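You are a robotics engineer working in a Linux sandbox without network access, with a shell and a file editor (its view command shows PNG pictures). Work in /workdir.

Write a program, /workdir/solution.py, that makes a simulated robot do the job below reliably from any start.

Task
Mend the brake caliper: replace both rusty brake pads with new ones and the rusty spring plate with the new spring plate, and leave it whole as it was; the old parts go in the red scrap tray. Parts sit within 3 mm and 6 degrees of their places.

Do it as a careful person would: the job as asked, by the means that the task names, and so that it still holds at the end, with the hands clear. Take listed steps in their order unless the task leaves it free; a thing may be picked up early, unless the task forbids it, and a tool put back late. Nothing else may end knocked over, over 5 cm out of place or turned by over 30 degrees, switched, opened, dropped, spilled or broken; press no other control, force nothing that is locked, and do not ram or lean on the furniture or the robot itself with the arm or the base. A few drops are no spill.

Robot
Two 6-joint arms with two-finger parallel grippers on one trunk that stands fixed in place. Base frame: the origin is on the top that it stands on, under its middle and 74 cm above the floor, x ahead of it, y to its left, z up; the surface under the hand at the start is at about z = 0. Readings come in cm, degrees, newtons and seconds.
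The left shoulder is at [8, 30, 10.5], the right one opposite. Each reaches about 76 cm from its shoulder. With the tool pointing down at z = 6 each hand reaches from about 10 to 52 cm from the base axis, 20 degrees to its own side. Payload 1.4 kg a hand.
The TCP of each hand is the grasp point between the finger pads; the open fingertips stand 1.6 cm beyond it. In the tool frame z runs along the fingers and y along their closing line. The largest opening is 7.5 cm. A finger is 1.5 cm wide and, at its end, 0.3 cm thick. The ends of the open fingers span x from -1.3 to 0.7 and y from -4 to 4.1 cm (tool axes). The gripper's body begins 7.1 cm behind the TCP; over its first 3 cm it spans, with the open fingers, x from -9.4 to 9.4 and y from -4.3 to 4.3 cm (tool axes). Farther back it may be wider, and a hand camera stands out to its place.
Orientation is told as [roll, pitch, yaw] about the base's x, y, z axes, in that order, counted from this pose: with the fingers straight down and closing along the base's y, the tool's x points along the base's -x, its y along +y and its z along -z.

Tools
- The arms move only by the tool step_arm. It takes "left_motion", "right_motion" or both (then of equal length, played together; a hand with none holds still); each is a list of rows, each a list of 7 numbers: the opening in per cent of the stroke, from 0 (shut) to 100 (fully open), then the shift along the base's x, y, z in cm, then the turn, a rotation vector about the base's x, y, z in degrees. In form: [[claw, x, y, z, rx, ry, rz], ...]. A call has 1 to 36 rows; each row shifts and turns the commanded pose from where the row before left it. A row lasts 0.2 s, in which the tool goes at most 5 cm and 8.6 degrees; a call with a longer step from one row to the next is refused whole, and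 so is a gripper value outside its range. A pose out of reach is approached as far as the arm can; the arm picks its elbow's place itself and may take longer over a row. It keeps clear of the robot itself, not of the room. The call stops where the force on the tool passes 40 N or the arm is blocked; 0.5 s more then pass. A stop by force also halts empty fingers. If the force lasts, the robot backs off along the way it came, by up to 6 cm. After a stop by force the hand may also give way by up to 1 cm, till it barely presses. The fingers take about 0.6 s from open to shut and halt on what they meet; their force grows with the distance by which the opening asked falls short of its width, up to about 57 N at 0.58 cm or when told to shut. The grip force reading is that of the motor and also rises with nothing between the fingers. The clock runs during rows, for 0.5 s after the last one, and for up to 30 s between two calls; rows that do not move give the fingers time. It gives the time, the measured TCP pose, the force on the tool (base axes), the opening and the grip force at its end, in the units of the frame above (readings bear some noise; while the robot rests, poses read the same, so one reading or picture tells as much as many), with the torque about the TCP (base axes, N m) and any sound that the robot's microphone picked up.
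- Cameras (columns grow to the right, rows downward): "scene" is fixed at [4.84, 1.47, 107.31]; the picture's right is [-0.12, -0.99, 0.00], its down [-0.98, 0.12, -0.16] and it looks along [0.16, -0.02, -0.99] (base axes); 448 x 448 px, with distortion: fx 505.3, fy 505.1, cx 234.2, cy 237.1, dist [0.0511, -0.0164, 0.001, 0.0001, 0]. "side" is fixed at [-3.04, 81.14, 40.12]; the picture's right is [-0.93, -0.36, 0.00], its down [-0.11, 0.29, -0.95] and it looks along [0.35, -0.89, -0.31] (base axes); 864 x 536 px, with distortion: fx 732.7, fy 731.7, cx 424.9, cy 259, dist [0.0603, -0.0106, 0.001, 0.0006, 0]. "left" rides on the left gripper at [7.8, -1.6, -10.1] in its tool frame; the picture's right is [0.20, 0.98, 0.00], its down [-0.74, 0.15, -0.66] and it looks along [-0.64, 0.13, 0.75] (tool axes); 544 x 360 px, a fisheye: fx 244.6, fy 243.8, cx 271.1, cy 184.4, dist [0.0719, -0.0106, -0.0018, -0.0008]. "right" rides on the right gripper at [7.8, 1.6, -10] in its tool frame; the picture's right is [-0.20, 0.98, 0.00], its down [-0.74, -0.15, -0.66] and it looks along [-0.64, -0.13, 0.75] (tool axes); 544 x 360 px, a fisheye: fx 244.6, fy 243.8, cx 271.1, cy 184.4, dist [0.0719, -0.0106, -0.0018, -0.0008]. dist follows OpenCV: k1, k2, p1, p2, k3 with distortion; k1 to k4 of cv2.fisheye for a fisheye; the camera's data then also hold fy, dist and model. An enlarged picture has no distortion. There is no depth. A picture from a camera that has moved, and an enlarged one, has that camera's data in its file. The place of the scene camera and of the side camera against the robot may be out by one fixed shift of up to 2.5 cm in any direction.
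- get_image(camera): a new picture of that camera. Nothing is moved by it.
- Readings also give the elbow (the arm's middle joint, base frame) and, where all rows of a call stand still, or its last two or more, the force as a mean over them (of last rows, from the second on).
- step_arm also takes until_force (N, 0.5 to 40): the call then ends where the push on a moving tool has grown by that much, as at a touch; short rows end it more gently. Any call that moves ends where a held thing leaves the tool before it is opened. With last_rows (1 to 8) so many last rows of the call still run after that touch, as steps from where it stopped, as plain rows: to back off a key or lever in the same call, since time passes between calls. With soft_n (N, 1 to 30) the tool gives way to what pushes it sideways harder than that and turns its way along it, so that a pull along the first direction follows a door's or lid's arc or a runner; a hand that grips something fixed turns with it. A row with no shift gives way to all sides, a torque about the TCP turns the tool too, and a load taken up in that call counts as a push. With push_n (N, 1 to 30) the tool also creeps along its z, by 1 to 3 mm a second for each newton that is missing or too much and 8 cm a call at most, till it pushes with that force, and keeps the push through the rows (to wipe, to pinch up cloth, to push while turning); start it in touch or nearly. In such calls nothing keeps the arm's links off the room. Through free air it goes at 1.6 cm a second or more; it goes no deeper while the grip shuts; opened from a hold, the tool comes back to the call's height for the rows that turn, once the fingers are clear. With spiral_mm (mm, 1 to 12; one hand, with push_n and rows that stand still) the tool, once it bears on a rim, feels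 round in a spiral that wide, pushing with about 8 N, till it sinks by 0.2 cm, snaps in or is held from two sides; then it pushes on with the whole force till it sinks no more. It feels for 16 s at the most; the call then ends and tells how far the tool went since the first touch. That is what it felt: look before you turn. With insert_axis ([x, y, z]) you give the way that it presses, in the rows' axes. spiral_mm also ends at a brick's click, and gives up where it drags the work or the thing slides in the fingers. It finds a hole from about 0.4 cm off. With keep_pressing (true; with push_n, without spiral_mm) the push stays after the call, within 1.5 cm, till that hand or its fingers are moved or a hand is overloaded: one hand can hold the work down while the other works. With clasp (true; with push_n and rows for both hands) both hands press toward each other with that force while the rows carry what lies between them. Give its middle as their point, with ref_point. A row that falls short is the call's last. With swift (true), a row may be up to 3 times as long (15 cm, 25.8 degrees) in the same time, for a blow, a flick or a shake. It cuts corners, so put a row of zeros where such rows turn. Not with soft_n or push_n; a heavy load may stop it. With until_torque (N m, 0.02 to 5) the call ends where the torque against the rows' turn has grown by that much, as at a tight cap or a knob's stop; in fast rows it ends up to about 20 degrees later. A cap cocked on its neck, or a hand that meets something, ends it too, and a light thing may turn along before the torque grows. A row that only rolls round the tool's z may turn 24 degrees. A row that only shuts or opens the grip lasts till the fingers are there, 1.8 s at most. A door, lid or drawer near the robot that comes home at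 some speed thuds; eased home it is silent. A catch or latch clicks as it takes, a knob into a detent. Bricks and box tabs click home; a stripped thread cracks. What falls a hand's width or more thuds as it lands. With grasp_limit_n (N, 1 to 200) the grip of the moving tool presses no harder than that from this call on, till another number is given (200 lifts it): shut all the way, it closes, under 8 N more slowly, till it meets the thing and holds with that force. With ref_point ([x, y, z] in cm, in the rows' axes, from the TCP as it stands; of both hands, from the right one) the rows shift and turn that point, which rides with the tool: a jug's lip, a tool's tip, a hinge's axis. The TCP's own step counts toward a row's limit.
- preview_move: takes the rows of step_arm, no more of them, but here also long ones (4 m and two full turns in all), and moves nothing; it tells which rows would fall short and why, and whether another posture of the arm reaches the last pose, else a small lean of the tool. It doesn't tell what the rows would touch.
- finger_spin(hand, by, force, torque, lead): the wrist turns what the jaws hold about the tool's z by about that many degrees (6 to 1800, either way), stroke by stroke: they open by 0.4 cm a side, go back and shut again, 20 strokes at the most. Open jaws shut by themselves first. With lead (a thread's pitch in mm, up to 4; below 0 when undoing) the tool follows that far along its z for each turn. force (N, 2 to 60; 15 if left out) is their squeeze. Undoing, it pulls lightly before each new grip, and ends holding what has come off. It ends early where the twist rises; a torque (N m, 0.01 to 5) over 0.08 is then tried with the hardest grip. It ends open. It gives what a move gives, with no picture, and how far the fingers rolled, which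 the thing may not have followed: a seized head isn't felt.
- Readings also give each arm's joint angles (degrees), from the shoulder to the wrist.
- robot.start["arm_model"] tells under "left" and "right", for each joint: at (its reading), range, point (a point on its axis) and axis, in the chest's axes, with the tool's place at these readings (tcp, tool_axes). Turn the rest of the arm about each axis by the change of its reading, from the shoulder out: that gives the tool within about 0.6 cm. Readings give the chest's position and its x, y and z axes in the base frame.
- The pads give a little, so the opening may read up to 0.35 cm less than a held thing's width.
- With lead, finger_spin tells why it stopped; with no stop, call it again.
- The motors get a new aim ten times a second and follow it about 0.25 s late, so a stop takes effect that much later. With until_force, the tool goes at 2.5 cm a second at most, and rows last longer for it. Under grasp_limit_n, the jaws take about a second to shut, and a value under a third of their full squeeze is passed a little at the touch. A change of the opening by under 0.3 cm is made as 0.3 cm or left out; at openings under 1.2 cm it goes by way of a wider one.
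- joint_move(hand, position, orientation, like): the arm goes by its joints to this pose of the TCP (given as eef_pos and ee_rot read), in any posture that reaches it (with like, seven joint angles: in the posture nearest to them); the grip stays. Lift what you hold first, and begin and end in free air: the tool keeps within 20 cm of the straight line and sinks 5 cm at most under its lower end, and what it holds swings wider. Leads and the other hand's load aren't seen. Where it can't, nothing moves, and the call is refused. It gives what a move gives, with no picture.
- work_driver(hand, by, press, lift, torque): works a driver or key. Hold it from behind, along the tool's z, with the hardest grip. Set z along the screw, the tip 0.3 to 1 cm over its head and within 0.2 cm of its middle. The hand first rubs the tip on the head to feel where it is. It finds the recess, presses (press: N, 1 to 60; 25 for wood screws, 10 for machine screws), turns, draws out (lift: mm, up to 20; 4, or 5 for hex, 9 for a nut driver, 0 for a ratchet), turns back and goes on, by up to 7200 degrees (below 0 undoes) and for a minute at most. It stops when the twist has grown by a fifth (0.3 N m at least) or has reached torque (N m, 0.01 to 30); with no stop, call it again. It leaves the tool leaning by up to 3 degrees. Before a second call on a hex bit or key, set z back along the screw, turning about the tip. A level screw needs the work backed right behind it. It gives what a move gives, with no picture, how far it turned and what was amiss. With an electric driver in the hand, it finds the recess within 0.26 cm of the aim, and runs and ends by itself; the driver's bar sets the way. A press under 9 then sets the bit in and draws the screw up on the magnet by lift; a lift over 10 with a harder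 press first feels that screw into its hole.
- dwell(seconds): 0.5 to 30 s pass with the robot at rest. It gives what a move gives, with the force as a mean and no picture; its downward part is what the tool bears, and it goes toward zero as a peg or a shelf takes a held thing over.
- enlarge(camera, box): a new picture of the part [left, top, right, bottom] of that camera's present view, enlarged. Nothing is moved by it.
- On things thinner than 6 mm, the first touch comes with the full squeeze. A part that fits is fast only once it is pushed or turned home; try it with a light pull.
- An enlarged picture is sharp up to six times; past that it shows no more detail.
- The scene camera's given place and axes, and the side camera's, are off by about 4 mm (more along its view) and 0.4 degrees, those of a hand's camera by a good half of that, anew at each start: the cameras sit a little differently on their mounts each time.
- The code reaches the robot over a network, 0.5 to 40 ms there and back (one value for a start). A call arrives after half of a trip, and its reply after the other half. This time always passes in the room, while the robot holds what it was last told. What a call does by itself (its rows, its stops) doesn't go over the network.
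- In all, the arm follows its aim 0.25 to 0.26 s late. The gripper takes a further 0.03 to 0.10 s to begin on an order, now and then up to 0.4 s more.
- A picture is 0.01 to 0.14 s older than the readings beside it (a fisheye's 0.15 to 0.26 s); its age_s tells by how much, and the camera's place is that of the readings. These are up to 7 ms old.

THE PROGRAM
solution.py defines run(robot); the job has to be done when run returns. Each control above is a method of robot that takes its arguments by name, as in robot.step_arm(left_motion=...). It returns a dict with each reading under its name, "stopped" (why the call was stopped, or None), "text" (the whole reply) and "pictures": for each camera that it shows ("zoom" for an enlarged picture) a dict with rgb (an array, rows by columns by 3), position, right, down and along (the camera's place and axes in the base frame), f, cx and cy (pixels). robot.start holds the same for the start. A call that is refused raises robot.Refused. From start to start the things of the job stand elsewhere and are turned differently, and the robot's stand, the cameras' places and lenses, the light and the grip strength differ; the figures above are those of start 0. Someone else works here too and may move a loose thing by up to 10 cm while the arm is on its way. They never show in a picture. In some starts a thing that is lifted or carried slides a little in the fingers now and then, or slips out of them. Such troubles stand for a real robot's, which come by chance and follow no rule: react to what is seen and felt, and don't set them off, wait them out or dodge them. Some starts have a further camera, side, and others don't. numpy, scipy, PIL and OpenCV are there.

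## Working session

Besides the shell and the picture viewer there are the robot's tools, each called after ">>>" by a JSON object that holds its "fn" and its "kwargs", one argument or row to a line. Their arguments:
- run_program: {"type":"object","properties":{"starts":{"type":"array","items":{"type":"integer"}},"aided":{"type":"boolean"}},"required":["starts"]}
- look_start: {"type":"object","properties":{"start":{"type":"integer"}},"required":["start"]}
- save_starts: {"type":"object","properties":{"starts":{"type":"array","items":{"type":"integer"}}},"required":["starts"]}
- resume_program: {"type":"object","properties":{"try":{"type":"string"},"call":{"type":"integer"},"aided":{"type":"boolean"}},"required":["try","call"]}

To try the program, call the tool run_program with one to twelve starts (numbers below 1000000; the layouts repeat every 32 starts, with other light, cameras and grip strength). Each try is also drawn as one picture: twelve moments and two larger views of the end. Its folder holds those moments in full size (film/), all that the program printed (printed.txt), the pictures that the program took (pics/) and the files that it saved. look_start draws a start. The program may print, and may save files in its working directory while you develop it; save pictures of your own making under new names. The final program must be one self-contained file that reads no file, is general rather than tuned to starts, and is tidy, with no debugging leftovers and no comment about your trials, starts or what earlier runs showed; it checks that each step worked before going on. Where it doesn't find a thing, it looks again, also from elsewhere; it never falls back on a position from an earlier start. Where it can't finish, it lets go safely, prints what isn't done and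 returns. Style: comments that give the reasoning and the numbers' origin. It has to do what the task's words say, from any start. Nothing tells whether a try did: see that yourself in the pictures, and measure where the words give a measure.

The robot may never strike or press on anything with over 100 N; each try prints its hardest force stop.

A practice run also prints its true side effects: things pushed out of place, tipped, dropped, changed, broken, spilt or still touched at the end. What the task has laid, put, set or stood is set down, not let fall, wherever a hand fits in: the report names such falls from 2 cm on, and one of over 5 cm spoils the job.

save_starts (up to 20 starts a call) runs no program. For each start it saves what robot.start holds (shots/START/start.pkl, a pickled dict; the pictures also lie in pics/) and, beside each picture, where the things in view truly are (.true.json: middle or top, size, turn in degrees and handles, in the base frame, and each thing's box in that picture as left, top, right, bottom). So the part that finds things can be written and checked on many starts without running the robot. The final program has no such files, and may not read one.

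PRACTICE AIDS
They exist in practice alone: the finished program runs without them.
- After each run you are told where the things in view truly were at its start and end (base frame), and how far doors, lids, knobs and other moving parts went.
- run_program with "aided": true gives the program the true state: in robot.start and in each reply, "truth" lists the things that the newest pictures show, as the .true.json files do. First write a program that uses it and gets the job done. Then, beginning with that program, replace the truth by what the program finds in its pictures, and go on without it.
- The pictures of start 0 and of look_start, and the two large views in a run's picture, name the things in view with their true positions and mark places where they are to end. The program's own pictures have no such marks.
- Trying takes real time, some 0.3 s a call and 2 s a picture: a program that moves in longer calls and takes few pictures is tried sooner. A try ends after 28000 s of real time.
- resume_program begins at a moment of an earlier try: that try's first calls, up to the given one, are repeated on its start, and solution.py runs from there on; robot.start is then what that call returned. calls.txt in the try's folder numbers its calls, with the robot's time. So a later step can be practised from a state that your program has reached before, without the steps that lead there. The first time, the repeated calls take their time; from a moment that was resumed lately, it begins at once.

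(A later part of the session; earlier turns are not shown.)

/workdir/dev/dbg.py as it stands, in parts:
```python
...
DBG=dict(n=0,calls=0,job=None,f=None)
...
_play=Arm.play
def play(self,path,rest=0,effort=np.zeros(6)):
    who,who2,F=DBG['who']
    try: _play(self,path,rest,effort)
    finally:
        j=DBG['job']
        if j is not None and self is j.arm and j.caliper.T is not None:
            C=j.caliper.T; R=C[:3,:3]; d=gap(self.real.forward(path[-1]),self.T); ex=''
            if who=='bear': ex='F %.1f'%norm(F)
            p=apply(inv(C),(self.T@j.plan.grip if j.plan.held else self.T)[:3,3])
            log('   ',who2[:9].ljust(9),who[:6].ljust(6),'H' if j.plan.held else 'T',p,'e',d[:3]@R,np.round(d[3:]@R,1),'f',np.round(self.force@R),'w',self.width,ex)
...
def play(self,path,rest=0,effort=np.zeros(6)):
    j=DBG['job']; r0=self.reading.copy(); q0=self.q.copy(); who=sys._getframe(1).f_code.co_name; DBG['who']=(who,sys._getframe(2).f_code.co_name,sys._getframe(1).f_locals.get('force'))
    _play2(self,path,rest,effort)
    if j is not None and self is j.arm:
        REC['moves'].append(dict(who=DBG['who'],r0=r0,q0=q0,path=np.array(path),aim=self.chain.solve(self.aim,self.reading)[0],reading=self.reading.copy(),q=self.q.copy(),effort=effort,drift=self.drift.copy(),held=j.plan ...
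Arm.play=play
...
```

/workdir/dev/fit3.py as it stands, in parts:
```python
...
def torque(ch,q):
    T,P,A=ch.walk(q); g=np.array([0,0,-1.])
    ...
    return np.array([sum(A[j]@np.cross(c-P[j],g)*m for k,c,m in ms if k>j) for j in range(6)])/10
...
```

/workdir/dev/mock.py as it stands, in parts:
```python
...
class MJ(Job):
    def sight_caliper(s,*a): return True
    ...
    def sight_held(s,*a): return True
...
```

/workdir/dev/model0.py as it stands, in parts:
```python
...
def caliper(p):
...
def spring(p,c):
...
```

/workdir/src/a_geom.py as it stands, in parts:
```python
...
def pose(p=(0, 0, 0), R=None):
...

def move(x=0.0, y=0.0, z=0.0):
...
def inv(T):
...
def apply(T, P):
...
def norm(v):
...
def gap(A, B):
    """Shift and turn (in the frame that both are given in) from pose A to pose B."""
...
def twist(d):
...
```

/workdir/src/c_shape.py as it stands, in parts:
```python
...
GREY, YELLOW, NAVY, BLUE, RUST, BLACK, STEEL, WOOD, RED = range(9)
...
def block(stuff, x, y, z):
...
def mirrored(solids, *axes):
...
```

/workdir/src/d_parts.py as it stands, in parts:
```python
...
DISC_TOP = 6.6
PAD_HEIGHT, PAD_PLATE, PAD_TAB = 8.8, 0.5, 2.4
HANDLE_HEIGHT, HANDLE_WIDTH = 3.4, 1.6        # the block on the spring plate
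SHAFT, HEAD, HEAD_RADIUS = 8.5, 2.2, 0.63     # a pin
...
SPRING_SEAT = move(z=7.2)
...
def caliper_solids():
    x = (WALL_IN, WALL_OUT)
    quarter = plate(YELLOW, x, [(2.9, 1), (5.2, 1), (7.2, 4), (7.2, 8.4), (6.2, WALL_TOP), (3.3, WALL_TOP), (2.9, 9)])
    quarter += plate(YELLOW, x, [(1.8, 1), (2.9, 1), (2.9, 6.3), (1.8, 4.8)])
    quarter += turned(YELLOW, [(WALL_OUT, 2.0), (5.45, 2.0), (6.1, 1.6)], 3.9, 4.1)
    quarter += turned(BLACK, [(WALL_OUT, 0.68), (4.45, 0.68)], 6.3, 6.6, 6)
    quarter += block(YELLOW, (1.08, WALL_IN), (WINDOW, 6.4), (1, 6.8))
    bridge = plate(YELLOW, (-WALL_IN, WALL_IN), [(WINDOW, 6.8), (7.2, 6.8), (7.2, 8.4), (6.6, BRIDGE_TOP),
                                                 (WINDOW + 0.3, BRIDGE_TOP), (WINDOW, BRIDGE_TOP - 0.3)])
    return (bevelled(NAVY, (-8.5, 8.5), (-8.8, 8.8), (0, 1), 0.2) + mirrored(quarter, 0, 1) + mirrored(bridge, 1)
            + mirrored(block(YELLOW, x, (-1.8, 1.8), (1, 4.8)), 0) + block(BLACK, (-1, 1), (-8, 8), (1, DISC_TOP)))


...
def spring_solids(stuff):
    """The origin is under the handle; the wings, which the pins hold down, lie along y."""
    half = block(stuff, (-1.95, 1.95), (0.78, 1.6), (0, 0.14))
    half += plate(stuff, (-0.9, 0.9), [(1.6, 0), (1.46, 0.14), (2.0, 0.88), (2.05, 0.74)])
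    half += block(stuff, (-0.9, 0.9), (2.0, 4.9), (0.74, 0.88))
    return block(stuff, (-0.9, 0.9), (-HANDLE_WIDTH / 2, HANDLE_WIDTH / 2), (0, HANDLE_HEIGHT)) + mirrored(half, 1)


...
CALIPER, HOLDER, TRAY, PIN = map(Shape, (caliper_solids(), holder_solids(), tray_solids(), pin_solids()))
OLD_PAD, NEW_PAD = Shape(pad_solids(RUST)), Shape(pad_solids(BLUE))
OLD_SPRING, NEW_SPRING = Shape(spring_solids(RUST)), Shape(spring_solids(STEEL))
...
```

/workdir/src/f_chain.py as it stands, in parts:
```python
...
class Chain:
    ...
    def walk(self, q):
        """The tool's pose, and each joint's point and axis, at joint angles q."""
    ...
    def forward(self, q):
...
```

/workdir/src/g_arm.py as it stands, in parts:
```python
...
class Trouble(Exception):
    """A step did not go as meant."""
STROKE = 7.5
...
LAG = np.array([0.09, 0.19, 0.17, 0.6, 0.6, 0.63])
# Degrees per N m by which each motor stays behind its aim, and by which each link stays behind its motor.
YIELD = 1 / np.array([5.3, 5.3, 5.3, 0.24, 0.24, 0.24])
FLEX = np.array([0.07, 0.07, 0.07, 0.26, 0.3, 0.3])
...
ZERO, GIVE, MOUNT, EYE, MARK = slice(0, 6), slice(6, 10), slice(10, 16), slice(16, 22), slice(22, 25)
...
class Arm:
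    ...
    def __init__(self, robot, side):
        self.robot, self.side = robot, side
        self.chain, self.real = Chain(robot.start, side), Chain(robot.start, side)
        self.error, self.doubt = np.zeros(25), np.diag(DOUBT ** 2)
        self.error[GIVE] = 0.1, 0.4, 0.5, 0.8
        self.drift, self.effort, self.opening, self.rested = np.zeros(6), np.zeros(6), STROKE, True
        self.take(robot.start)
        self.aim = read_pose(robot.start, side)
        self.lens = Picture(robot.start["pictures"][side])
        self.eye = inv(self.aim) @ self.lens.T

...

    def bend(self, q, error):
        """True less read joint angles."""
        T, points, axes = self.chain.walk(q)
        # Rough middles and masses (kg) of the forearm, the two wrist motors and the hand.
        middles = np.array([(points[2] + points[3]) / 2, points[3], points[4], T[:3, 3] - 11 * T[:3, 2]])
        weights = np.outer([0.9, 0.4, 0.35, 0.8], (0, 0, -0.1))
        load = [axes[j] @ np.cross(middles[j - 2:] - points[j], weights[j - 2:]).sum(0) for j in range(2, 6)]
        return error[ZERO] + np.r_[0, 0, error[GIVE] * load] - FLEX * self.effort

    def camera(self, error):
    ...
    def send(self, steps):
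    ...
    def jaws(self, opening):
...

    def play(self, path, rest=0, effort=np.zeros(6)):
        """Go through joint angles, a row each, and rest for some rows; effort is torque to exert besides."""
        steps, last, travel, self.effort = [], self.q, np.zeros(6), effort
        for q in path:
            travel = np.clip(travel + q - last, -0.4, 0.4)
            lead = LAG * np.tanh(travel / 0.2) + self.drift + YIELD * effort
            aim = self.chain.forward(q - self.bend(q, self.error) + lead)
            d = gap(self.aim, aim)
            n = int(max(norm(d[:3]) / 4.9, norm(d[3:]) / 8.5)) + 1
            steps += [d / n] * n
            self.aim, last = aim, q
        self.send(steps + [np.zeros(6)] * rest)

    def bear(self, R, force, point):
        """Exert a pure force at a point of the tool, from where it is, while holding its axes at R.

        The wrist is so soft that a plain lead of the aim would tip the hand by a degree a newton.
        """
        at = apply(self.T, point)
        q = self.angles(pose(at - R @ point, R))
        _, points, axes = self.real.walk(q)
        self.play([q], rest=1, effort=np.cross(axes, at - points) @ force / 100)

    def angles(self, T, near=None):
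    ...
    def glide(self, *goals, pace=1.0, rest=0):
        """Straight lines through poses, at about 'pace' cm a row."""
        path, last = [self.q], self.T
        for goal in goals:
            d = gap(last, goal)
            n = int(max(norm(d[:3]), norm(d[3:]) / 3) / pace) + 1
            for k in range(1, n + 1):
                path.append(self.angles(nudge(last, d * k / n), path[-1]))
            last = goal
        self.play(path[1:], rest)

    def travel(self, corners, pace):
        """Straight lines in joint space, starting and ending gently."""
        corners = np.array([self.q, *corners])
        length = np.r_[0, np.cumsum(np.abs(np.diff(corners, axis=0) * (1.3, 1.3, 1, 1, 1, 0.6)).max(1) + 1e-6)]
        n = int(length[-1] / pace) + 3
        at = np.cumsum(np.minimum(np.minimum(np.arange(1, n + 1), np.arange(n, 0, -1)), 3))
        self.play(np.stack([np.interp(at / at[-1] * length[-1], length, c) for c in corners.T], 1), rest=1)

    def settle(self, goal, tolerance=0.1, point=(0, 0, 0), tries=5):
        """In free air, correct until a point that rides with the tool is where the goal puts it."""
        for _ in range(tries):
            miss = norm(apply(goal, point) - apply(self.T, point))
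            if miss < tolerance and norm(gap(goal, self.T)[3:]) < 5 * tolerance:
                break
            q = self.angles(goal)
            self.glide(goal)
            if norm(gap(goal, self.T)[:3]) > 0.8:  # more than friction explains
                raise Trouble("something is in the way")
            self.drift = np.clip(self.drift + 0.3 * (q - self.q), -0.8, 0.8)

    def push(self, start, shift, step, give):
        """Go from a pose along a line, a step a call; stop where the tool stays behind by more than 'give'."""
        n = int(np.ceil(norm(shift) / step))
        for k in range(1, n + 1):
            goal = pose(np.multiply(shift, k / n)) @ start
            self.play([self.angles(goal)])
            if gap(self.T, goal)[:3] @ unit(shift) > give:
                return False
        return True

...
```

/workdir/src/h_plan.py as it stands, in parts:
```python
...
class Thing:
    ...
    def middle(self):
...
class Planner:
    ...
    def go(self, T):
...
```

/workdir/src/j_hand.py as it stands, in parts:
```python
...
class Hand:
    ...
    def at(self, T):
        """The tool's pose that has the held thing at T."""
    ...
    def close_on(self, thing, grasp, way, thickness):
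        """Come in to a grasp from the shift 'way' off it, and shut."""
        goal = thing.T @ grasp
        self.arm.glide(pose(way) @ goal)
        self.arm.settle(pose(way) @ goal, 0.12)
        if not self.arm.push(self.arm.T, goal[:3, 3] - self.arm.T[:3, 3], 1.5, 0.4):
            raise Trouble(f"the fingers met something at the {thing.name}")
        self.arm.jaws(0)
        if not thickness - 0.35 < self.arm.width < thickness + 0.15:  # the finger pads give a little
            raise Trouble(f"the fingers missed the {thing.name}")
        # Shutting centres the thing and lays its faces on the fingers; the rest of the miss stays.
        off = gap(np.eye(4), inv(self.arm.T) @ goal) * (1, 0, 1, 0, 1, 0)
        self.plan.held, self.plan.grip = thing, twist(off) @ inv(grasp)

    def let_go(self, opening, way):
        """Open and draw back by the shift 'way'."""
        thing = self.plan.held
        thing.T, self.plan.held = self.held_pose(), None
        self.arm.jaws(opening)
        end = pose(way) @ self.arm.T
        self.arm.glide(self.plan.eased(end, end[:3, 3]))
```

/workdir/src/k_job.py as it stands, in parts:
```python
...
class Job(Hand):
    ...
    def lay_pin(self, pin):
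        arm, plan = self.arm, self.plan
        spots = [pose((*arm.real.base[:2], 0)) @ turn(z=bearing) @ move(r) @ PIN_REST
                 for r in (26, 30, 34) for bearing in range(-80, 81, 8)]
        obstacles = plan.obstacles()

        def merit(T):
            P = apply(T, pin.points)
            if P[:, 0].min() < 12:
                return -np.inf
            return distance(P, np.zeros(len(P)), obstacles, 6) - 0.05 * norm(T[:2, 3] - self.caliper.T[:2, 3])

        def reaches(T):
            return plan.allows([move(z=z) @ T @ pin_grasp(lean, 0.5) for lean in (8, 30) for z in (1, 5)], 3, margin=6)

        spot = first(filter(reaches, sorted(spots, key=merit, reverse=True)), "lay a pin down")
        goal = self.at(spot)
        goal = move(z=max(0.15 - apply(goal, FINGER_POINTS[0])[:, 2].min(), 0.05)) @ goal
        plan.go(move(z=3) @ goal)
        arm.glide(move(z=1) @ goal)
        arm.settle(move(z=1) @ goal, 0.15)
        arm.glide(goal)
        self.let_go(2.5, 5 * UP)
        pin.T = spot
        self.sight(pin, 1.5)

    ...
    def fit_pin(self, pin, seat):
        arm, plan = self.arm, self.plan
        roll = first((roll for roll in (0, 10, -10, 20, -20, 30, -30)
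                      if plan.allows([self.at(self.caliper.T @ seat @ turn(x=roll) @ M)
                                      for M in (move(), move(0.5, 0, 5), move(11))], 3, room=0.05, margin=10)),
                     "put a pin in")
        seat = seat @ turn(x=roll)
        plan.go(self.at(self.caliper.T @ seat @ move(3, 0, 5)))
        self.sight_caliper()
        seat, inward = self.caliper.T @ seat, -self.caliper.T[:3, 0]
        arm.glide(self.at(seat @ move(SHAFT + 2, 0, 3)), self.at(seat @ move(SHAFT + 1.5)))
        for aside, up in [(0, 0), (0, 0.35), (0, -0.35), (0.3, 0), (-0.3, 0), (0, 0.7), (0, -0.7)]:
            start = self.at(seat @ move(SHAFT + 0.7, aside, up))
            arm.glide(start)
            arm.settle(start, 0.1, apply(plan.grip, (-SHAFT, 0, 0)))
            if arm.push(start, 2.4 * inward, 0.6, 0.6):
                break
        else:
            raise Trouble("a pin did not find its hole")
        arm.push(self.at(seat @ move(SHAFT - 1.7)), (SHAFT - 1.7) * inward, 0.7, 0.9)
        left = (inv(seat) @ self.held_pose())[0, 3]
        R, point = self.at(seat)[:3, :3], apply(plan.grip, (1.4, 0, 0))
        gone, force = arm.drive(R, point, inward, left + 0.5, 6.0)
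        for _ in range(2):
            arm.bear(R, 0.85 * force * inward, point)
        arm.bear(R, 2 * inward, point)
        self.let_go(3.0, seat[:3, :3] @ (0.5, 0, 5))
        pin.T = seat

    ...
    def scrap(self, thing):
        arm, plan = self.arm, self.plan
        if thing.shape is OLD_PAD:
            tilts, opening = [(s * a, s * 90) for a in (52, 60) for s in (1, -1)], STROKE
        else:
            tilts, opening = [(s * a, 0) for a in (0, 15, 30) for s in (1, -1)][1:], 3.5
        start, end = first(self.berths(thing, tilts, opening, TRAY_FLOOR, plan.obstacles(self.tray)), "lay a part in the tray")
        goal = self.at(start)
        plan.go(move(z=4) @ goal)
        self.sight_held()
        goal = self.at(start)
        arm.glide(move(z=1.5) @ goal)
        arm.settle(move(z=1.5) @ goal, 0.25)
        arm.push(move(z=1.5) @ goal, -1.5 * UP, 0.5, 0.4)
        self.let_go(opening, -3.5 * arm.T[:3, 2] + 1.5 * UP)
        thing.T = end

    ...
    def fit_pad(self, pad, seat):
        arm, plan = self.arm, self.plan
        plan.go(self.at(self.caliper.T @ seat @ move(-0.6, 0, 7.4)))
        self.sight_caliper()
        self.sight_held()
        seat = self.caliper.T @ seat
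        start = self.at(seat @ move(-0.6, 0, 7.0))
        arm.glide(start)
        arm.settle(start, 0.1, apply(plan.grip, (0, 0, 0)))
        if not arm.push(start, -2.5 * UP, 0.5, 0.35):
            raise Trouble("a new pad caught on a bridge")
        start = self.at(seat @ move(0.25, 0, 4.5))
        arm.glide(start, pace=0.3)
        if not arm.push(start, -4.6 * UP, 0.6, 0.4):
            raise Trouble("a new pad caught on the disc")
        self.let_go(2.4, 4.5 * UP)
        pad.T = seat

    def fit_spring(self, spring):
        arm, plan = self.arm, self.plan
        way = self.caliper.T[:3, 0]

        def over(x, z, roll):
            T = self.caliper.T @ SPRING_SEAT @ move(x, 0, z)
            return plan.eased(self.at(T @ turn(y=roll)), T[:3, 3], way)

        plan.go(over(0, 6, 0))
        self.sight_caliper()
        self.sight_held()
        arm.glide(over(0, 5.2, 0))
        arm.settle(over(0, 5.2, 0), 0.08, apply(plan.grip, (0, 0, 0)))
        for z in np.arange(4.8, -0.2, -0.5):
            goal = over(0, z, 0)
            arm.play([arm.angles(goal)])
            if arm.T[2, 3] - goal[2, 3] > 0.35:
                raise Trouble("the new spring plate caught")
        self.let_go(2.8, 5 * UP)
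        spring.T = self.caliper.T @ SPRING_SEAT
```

View /workdir/dev/m.png

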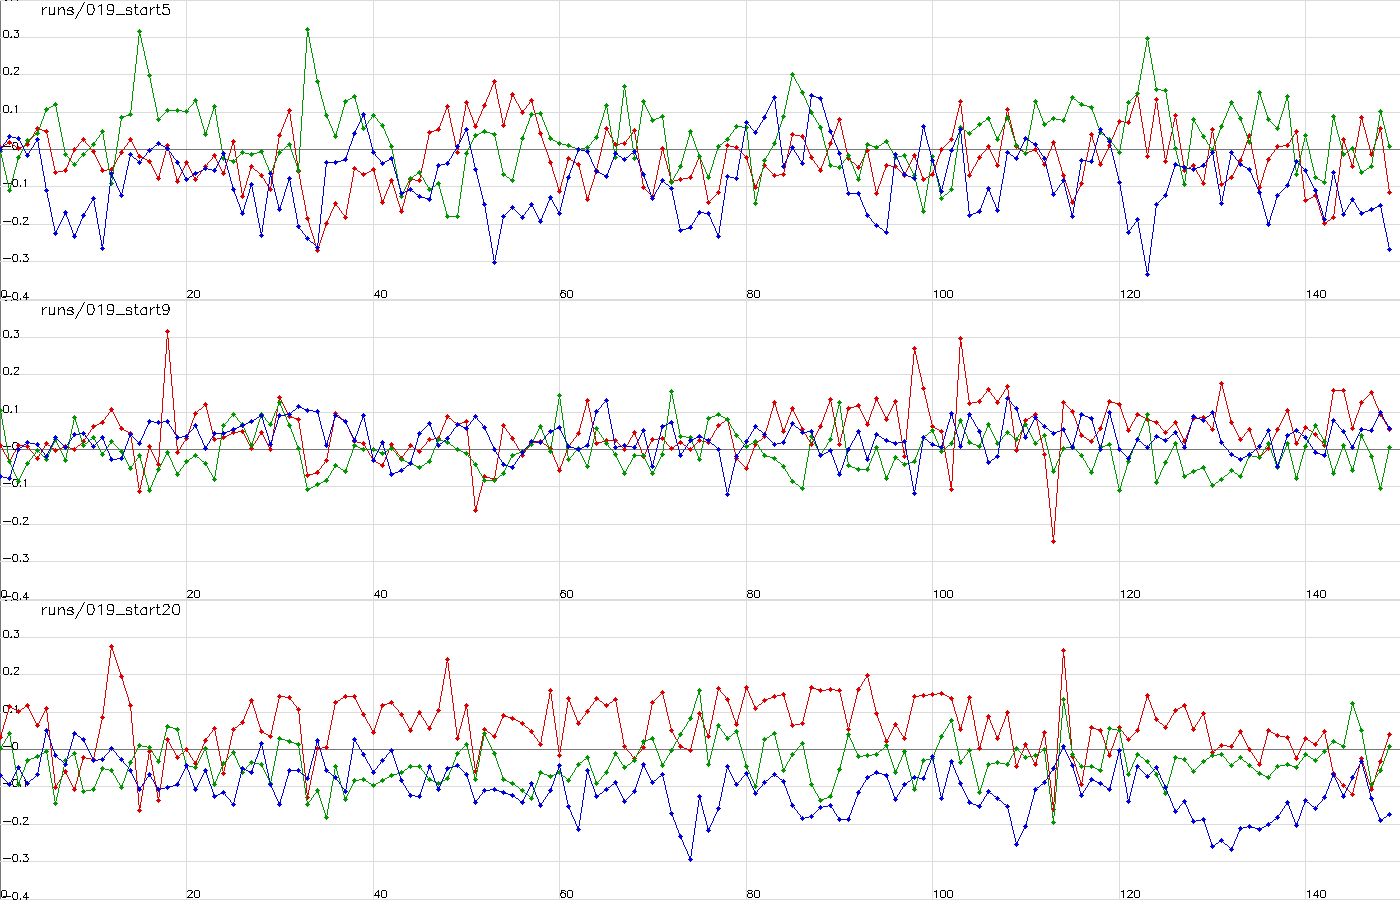

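```bash
cd /workdir && python3 - <<'EOF'
s=open('src/g_arm.py').read()
s=s.replace('''# Degrees per N m by which each motor''','''# Degrees by which the play in its gear keeps each link behind its motor.
PLAY = np.array([0.13, 0.03, 0.02, 0.01, 0.06, 0.05])
# Degrees per N m by which each motor''')
s=s.replace("self.drift, self.effort, self.opening, self.rested = np.zeros(6), np.zeros(6), STROKE, True",
"""self.drift, self.effort, self.heading = np.zeros(6), np.zeros(6), np.zeros(6)
        self.burden, self.opening, self.rested = (0.0, np.zeros(3)), STROKE, True""")
s=s.replace('''    def bend(self, q, error):
        """True less read joint angles."""
        T, points, axes = self.chain.walk(q)
        # Rough middles and masses (kg) of the forearm, the two wrist motors and the hand.
        middles = np.array([(points[2] + points[3]) / 2, points[3], points[4], T[:3, 3] - 11 * T[:3, 2]])
        weights = np.outer([0.9, 0.4, 0.35, 0.8], (0, 0, -0.1))
        load = [axes[j] @ np.cross(middles[j - 2:] - points[j], weights[j - 2:]).sum(0) for j in range(2, 6)]
        return error[ZERO] + np.r_[0, 0, error[GIVE] * load] - FLEX * self.effort
''','''    def torque(self, q):
        """What the motors exert beyond the arm's own weight; burden is a held thing's weight and its middle."""
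        T, points, axes = self.chain.walk(q)
        return self.effort + np.cross(axes, apply(T, self.burden[1]) - points)[:, 2] * self.burden[0] / 100

    def bend(self, q, error):
        """True less read joint angles."""
        T, points, axes = self.chain.walk(q)
        # Rough middles and masses (kg) of the forearm, the two wrist motors and the hand.
        middles = np.array([(points[2] + points[3]) / 2, points[3], points[4], T[:3, 3] - 11 * T[:3, 2]])
        weights = np.outer([0.9, 0.4, 0.35, 0.8], (0, 0, -0.1))
        load = [axes[j] @ np.cross(middles[j - 2:] - points[j], weights[j - 2:]).sum(0) for j in range(2, 6)]
        return error[ZERO] + np.r_[0, 0, error[GIVE] * load] - FLEX * self.torque(q) - PLAY * self.heading
''')
a=s.index('    def play('); b=s.index('    def bear(')
s=s[:a]+'''    def play(self, path, rest=0, effort=np.zeros(6)):
        """Go through joint angles, a row each, and rest for some rows; effort is torque to exert besides."""
        steps, last, travel, self.effort = [], self.q, np.zeros(6), effort
        for q in path:
            travel = np.clip(travel + q - last, -0.4, 0.4)
            self.heading = np.clip(self.heading + (q - last) / 0.15, -1, 1)
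            lead = LAG * np.tanh(travel / 0.2) + self.drift + YIELD * self.torque(q)
            aim = self.chain.forward(q - self.bend(q, self.error) + lead)
            d = gap(self.aim, aim)
            n = int(max(norm(d[:3]) / 4.9, norm(d[3:]) / 8.5)) + 1
            steps += [d / n] * n
            self.aim, last = aim, q
        self.send(steps + [np.zeros(6)] * rest)

    def sail(self, path, rest=0):
        """Play a path through free air; its miss at the end is partly lasting, and is allowed for from then on."""
        self.play(path, rest)
        if norm(gap(self.real.forward(path[-1]), self.T)[:3]) > 1.5:  # more than friction and sag explain
            raise Trouble("something is in the way")
        self.drift = np.clip(self.drift + 0.35 * (path[-1] - self.q), -1, 1)

'''+s[b:]
s=s.replace("        self.play(path[1:], rest)","        self.sail(path[1:], rest)")
s=s.replace("        self.play(np.stack([np.interp","        self.sail(np.stack([np.interp")
a=s.index('    def settle('); b=s.index('    def push(')
s=s[:a]+'''    def settle(self, goal, tolerance=0.1, point=(0, 0, 0)):
        """In free air, go to a pose, and correct until a point that rides with the tool is where it should be."""
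        for _ in range(5):
            self.glide(goal)
            if norm(apply(goal, point) - apply(self.T, point)) < tolerance and norm(gap(goal, self.T)[3:]) < 0.7:
                break

'''+s[b:]
open('src/g_arm.py','w').write(s)

s=open('src/d_parts.py').read()
s=s.replace('''    return block(stuff, (-0.9, 0.9), (-HANDLE_WIDTH / 2, HANDLE_WIDTH / 2), (0, HANDLE_HEIGHT)) + mirrored(half, 1)''',
'''    half += block(stuff, (-0.9, 0.9), (0.66, HANDLE_WIDTH / 2), (0, HANDLE_HEIGHT))
    return block(stuff, (-0.9, 0.9), (-0.66, 0.66), (HANDLE_HEIGHT - 0.14, HANDLE_HEIGHT)) + mirrored(half, 1)''')
s=s.replace("# the block on the spring plate","# the bow on the spring plate")
s=s.replace("block(BLACK, (-1, 1), (-8, 8), (1, DISC_TOP))","block(GREY, (-1, 1), (-8, 8), (1, DISC_TOP))")
open('src/d_parts.py','w').write(s)

s=open('src/j_hand.py').read()
s=s.replace('''        self.arm.glide(pose(way) @ goal)
        self.arm.settle''','''        self.arm.settle''')
s=s.replace('''twist(off) @ inv(grasp)
''','''twist(off) @ inv(grasp)
        self.arm.burden = WEIGHTS[thing.shape], apply(self.plan.grip, thing.shape.middle)
''')
s=s.replace('''        self.arm.jaws(opening)
''','''        self.arm.burden = 0.0, np.zeros(3)
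        self.arm.jaws(opening)
''')
s=s.replace('''UP = np''','''WEIGHTS = {PIN: 0.3, OLD_SPRING: 0.4, NEW_SPRING: 0.4, OLD_PAD: 2.5, NEW_PAD: 2.5}  # N, from the arm's sag
UP = np''')
open('src/j_hand.py','w').write(s)

s=open('src/k_job.py').read()
import re
s=s.replace("        arm.glide(move(z=1) @ goal)\n","").replace("            arm.glide(start)\n            arm.settle","            arm.settle").replace("        arm.glide(move(z=1.5) @ goal)\n","").replace("        arm.glide(start)\n        arm.settle","        arm.settle")
s=s.replace("        arm.glide(goal)\n        self.let_go(2.5","        arm.push(move(z=1) @ goal, -UP, 1.0, 0.4)\n        self.let_go(2.5")
s=s.replace('''        start = self.at(seat @ move(0.25, 0, 4.5))
        arm.glide(start, pace=0.3)
''','''        arm.push(self.at(seat @ move(-0.6, 0, 4.5)), 0.85 * seat[:3, 0], 0.45, 1.0)
        start = self.at(seat @ move(0.25, 0, 4.5))
''')
a=s.index('        plan.go(over(0, 6, 0))')
s=s[:a]+'''        plan.go(over(0.35, 5.8, -14))
        self.sight_caliper()
        self.sight_held()
        arm.settle(over(0.35, 5.4, -14), 0.1, apply(plan.grip, (0, 0, 0)))
        for x, z, roll in [(0.35, 4.9, -14), (0.35, 4.35, -14), (0, 4.35, -14), (-0.35, 4.35, -14), (-0.35, 3.85, -14),
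                           (-0.3, 3.35, -14), (-0.1, 2.8, -7), (0, 2.2, 0), (0, 1.6, 0), (0, 1.1, 0), (0, 0.5, 0), (0, -0.1, 0)]:
            goal = over(x, z, roll)
            arm.play([arm.angles(goal)])
            if arm.T[2, 3] - goal[2, 3] > 0.35:
                raise Trouble("the new spring plate caught")
        self.let_go(2.8, 5 * UP)
        spring.T = self.caliper.T @ SPRING_SEAT


'''
open('src/k_job.py','w').write(s)
s=open('dev/dbg.py').read()
s=s.replace("who=sys._getframe(1).f_code.co_name; DBG['who']=(who,sys._getframe(2).f_code.co_name,sys._getframe(1).f_locals.get('force'))","k=1+(sys._getframe(1).f_code.co_name=='sail'); DBG['who']=(sys._getframe(k).f_code.co_name,sys._getframe(k+1).f_code.co_name,sys._getframe(k).f_locals.get('force'))")
s=s.replace("grip=j.plan.grip,","grip=j.plan.grip,burden=self.burden,")
open('dev/dbg.py','w').write(s)
EOF
python3 dev/mock.py 5 9 20; dev/mk.sh src/*.py dev/dbg.py dev/aid.py
```

```text
5 4s 233 973 ['[6. 1.]', '[-4.  5.]', '[ 0. -5.]']
9 3s 233 843 ['[6. 5.]', '[ 4. -5.]', '[-2.  3.]']
20 4s 232 860 ['[4. 7.]', '[ 4. -3.]', '[-4.  1.]']
```

>>> {"fn": "run_program", "kwargs": {
  "starts": [5,9],
  "aided": true
}}

```text
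start 5: the program ran to its end; ended at 211 s after 168 calls; force stops 0; side effects: bp old1 is still touched; picture: runs/020_start5/film.png
truly, at the start (base frame, cm): new blue brake pad middle [30.9, 22.7, 4.8], turned -92.0 degrees; new blue brake pad middle [31.0, 28.3, 4.8], turned 88.0 degrees; new spring plate middle [15.8, 7.2, 1.7], turned -12.0 degrees; pad pin middle [27.7, 6.1, 8.4], turned -90.0 degrees; pad pin middle [35.3, 6.1, 8.4], turned -90.0 degrees; rusty brake pad middle [31.5, 5.2, 7.2], turned -90.0 degrees; rusty brake pad middle [31.5, 8.8, 7.2], turned 90.0 degrees; rusty spring plate middle [31.5, 7.0, 8.9], turned -90.0 degrees; red scrap tray inside top [35.0, -24.5, 0.4], turned -90.0 degrees; red scrap tray middle [35.0, -24.5, 1.8], turned -90.0 degrees; pad holder middle [31.0, 25.5, 1.2], turned -92.0 degrees; caliper brush middle [62.9, -35.5, 1.9], turned -81.0 degrees; leaflet middle [59.7, 9.5, 13.3], turned -93.0 degrees; caliper cleaner aerosol middle [67.0, 62.0, 10.0], turned -82.0 degrees
truly, at the end (base frame, cm): new blue brake pad middle [30.9, 22.7, 4.8], turned -92.0 degrees; new blue brake pad middle [31.0, 28.3, 4.8], turned 88.0 degrees; new spring plate middle [15.8, 7.2, 1.7], turned -12.0 degrees; pad pin middle [35.7, 38.3, 0.5], turned 104.0 degrees; pad pin middle [25.5, 42.3, 0.5], turned -48.0 degrees; rusty brake pad middle [29.9, -24.6, 1.2], turned -158.0 degrees; rusty brake pad middle [31.5, 8.8, 14.8], turned 90.0 degrees; rusty spring plate middle [37.7, -28.4, 2.1], turned -45.0 degrees; red scrap tray inside top [35.0, -24.5, 0.4], turned -90.0 degrees; pad holder middle [31.0, 25.5, 1.2], turned -92.0 degrees; leaflet middle [59.7, 9.5, 13.3], turned -93.0 degrees;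 red scrap tray middle [35.0, -24.5, 1.8], turned -90.0 degrees
TROUBLE scrap there is no room to lay a part in the tray

start 9: the program ran to its end; ended at 279 s after 251 calls; force stops 0; side effects: none; picture: runs/020_start9/film.png
truly, at the start (base frame, cm): new blue brake pad middle [22.1, -17.2, 4.8], turned -35.0 degrees; new blue brake pad middle [17.5, -14.0, 4.8], turned 145.0 degrees; new spring plate middle [15.4, 0.5, 1.7], turned 142.0 degrees; pad pin middle [36.5, -25.6, 8.4], turned -45.0 degrees; pad pin middle [41.8, -20.2, 8.4], turned -45.0 degrees; rusty brake pad middle [39.8, -23.6, 7.2], turned -45.0 degrees; rusty brake pad middle [37.2, -21.0, 7.2], turned 135.0 degrees; rusty spring plate middle [38.5, -22.3, 8.9], turned -45.0 degrees; red scrap tray inside top [63.3, -42.1, 0.4], turned -45.0 degrees; pad paste tub middle [33.2, 31.8, 2.8], turned -57.0 degrees; caliper cleaner aerosol middle [24.7, 41.7, 10.0], turned -37.0 degrees; leaflet middle [50.2, -4.6, 13.3], turned -47.0 degrees; pad holder middle [19.8, -15.6, 1.2], turned -35.0 degrees; red scrap tray middle [63.3, -42.1, 1.8], turned -45.0 degrees; sleeve case middle [74.6, 46.5, 16.8], turned 140.0 degrees; sleeve case lid middle [73.6, 45.4, 22.3], turned to -0.0 degrees (shut 0.0, open 105.0)
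truly, at the end (base frame, cm): new blue brake pad middle [39.9, -23.6, 7.2], turned -45.0 degrees; new blue brake pad middle [37.3, -20.9, 7.2], turned 135.0 degrees; new spring plate middle [12.0, 6.9, 1.7], turned 133.0 degrees; pad pin middle [27.4, -36.8, 0.5], turned 64.0 degrees; pad pin middle [32.0, -46.5, 0.5], turned -121.0 degrees; rusty brake pad middle [62.9, -48.6, 1.2], turned -44.0 degrees; rusty brake pad middle [64.1, -38.6, 1.2], turned -48.0 degrees; rusty spring plate middle [71.1, -42.9, 2.1], turned -15.0 degrees; red scrap tray inside top [63.3, -42.1, 0.4], turned -45.0 degrees; pad holder middle [19.8, -15.6, 1.2], turned -35.0 degrees; caliper cleaner aerosol middle [24.7, 41.7, 10.0], turned -37.0 degrees; leaflet middle [50.2, -4.6, 13.3], turned -47.0 degrees; pad paste tub middle [33.2, 31.8, 2.8], turned -57.0 degrees
truly, parts that move: sleeve case lid turns from 0 (shut) to 105 (open) degrees: -0 at the start, -0 to -0 on the way, -0 at the end
TROUBLE nspr the new spring is not where it was
```

```bash
cd /workdir && ls -la . src dev && wc -l src/*.py dev/*.py
```

```text
.:
total 108
drwxr-xr-x  9 agent agent  4096 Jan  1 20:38 .
drwxr-xr-x 22 root  root   4096 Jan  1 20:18 ..
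drwxr-xr-x  2 agent agent  4096 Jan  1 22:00 __pycache__
drwxr-xr-x  2 agent agent  4096 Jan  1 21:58 dev
drwxr-xr-x  2 agent agent  4096 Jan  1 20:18 pics
drwxr-xr-x 35 agent agent  4096 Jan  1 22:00 runs
drwxr-xr-x 34 agent agent  4096 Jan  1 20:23 shots
-rw-r--r--  1 agent agent 69432 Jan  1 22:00 solution.py
drwxr-xr-x  2 agent agent  4096 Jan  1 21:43 src
drwxr-xr-x  3 agent agent  4096 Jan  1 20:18 start0

dev:
total 9360
drwxr-xr-x 2 agent agent    4096 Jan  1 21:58 .
drwxr-xr-x 9 agent agent    4096 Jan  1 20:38 ..
-rw-r--r-- 1 agent agent    2115 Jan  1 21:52 aid.py
-rw-r--r-- 1 agent agent    1752 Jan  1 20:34 cam.py
-rw-r--r-- 1 agent agent     550 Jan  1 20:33 cams.py
-rw-r--r-- 1 agent agent    4037 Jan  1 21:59 dbg.py
-rw-r--r-- 1 agent agent    1753 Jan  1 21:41 feas.py
-rw-r--r-- 1 agent agent    1715 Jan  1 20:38 fit0.py
-rw-r--r-- 1 agent agent   41579 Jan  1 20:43 fit1.pkl
-rw-r--r-- 1 agent agent    1444 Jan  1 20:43 fit1.py
-rw-r--r-- 1 agent agent   21571 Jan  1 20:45 fit2.pkl
-rw-r--r-- 1 agent agent    2409 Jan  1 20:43 fit2.py
-rw-r--r-- 1 agent agent    1939 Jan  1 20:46 fit3.py
-rw-r--r-- 1 agent agent    1278 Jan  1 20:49 fit4.py
-rw-r--r-- 1 agent agent    1418 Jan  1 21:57 fit5.py
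-rw-r--r-- 1 agent agent    1084 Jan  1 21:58 fit6.py
-rw-r--r-- 1 agent agent     663 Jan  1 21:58 fit7.py
-rw-r--r-- 1 agent agent    2823 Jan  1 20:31 kin.py
-rw-r--r-- 1 agent agent    1432 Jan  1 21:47 lib.py
-rw-r--r-- 1 agent agent     365 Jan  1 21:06 logger.py
-rw-r--r-- 1 agent agent   58890 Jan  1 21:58 m.png
-rwxr-xr-x 1 agent agent      83 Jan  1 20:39 mk.sh
-rw-r--r-- 1 agent agent    3161 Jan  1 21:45 mock.py
-rw-r--r-- 1 agent agent    3139 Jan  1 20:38 model0.py
-rw-r--r-- 1 agent agent     474 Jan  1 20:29 mont.py
-rw-r--r-- 1 agent agent    2456 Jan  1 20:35 pick.py
-rw-r--r-- 1 agent agent    1036 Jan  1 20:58 plot.py
-rw-r--r-- 1 agent agent 4586321 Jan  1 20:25 scenes0.png
-rw-r--r-- 1 agent agent 4706165 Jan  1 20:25 scenes1.png
-rw-r--r-- 1 agent agent     594 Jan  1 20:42 t1.py
-rw-r--r-- 1 agent agent     824 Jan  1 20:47 t2.py
-rw-r--r-- 1 agent agent    1035 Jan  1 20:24 truths.py
-rw-r--r-- 1 agent agent    1136 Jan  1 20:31 x1.py
-rw-r--r-- 1 agent agent     973 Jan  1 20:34 x2.py
-rw-r--r-- 1 agent agent    2730 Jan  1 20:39 x3.py
-rw-r--r-- 1 agent agent     654 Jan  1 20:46 x4.py
-rw-r--r-- 1 agent agent     546 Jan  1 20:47 x5.py
-rw-r--r-- 1 agent agent    2417 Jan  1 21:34 x_X.py
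-rw-r--r-- 1 agent agent    1446 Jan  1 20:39 x_base.py
-rw-r--r-- 1 agent agent    1173 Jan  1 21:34 x_cal.py
-rw-r--r-- 1 agent agent    6633 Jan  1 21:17 x_pin.py
-rw-r--r-- 1 agent agent     880 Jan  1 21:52 x_play.py
-rw-r--r-- 1 agent agent     666 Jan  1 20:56 x_steps.py

src:
total 88
drwxr-xr-x 2 agent agent  4096 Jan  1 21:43 .
drwxr-xr-x 9 agent agent  4096 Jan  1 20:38 ..
-rw-r--r-- 1 agent agent  2015 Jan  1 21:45 a_geom.py
-rw-r--r-- 1 agent agent  3821 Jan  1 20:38 b_cam.py
-rw-r--r-- 1 agent agent  4892 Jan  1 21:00 c_shape.py
-rw-r--r-- 1 agent agent  4935 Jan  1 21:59 d_parts.py
-rw-r--r-- 1 agent agent  8439 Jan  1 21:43 e_track.py
-rw-r--r-- 1 agent agent  3179 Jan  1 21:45 f_chain.py
-rw-r--r-- 1 agent agent 11216 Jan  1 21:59 g_arm.py
-rw-r--r-- 1 agent agent  7956 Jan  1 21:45 h_plan.py
-rw-r--r-- 1 agent agent  5393 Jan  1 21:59 j_hand.py
-rw-r--r-- 1 agent agent 11434 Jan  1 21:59 k_job.py
    92 src/a_geom.py
    85 src/b_cam.py
   101 src/c_shape.py
    92 src/d_parts.py
   149 src/e_track.py
    70 src/f_chain.py
   228 src/g_arm.py
   158 src/h_plan.py
   125 src/j_hand.py
   233 src/k_job.py
    30 dev/aid.py
    35 dev/cam.py
     9 dev/cams.py
    67 dev/dbg.py
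    21 dev/feas.py
    28 dev/fit0.py
    21 dev/fit1.py
    35 dev/fit2.py
    32 dev/fit3.py
    16 dev/fit4.py
    28 dev/fit5.py
    15 dev/fit6.py
    12 dev/fit7.py
    60 dev/kin.py
    27 dev/lib.py
     7 dev/logger.py
    51 dev/mock.py
    40 dev/model0.py
    11 dev/mont.py
    36 dev/pick.py
    14 dev/plot.py
    11 dev/t1.py
    13 dev/t2.py
    10 dev/truths.py
    20 dev/x1.py
    16 dev/x2.py
    39 dev/x3.py
     9 dev/x4.py
    10 dev/x5.py
    36 dev/x_X.py
    27 dev/x_base.py
    16 dev/x_cal.py
    94 dev/x_pin.py
    14 dev/x_play.py
    13 dev/x_steps.py
  2256 total
```

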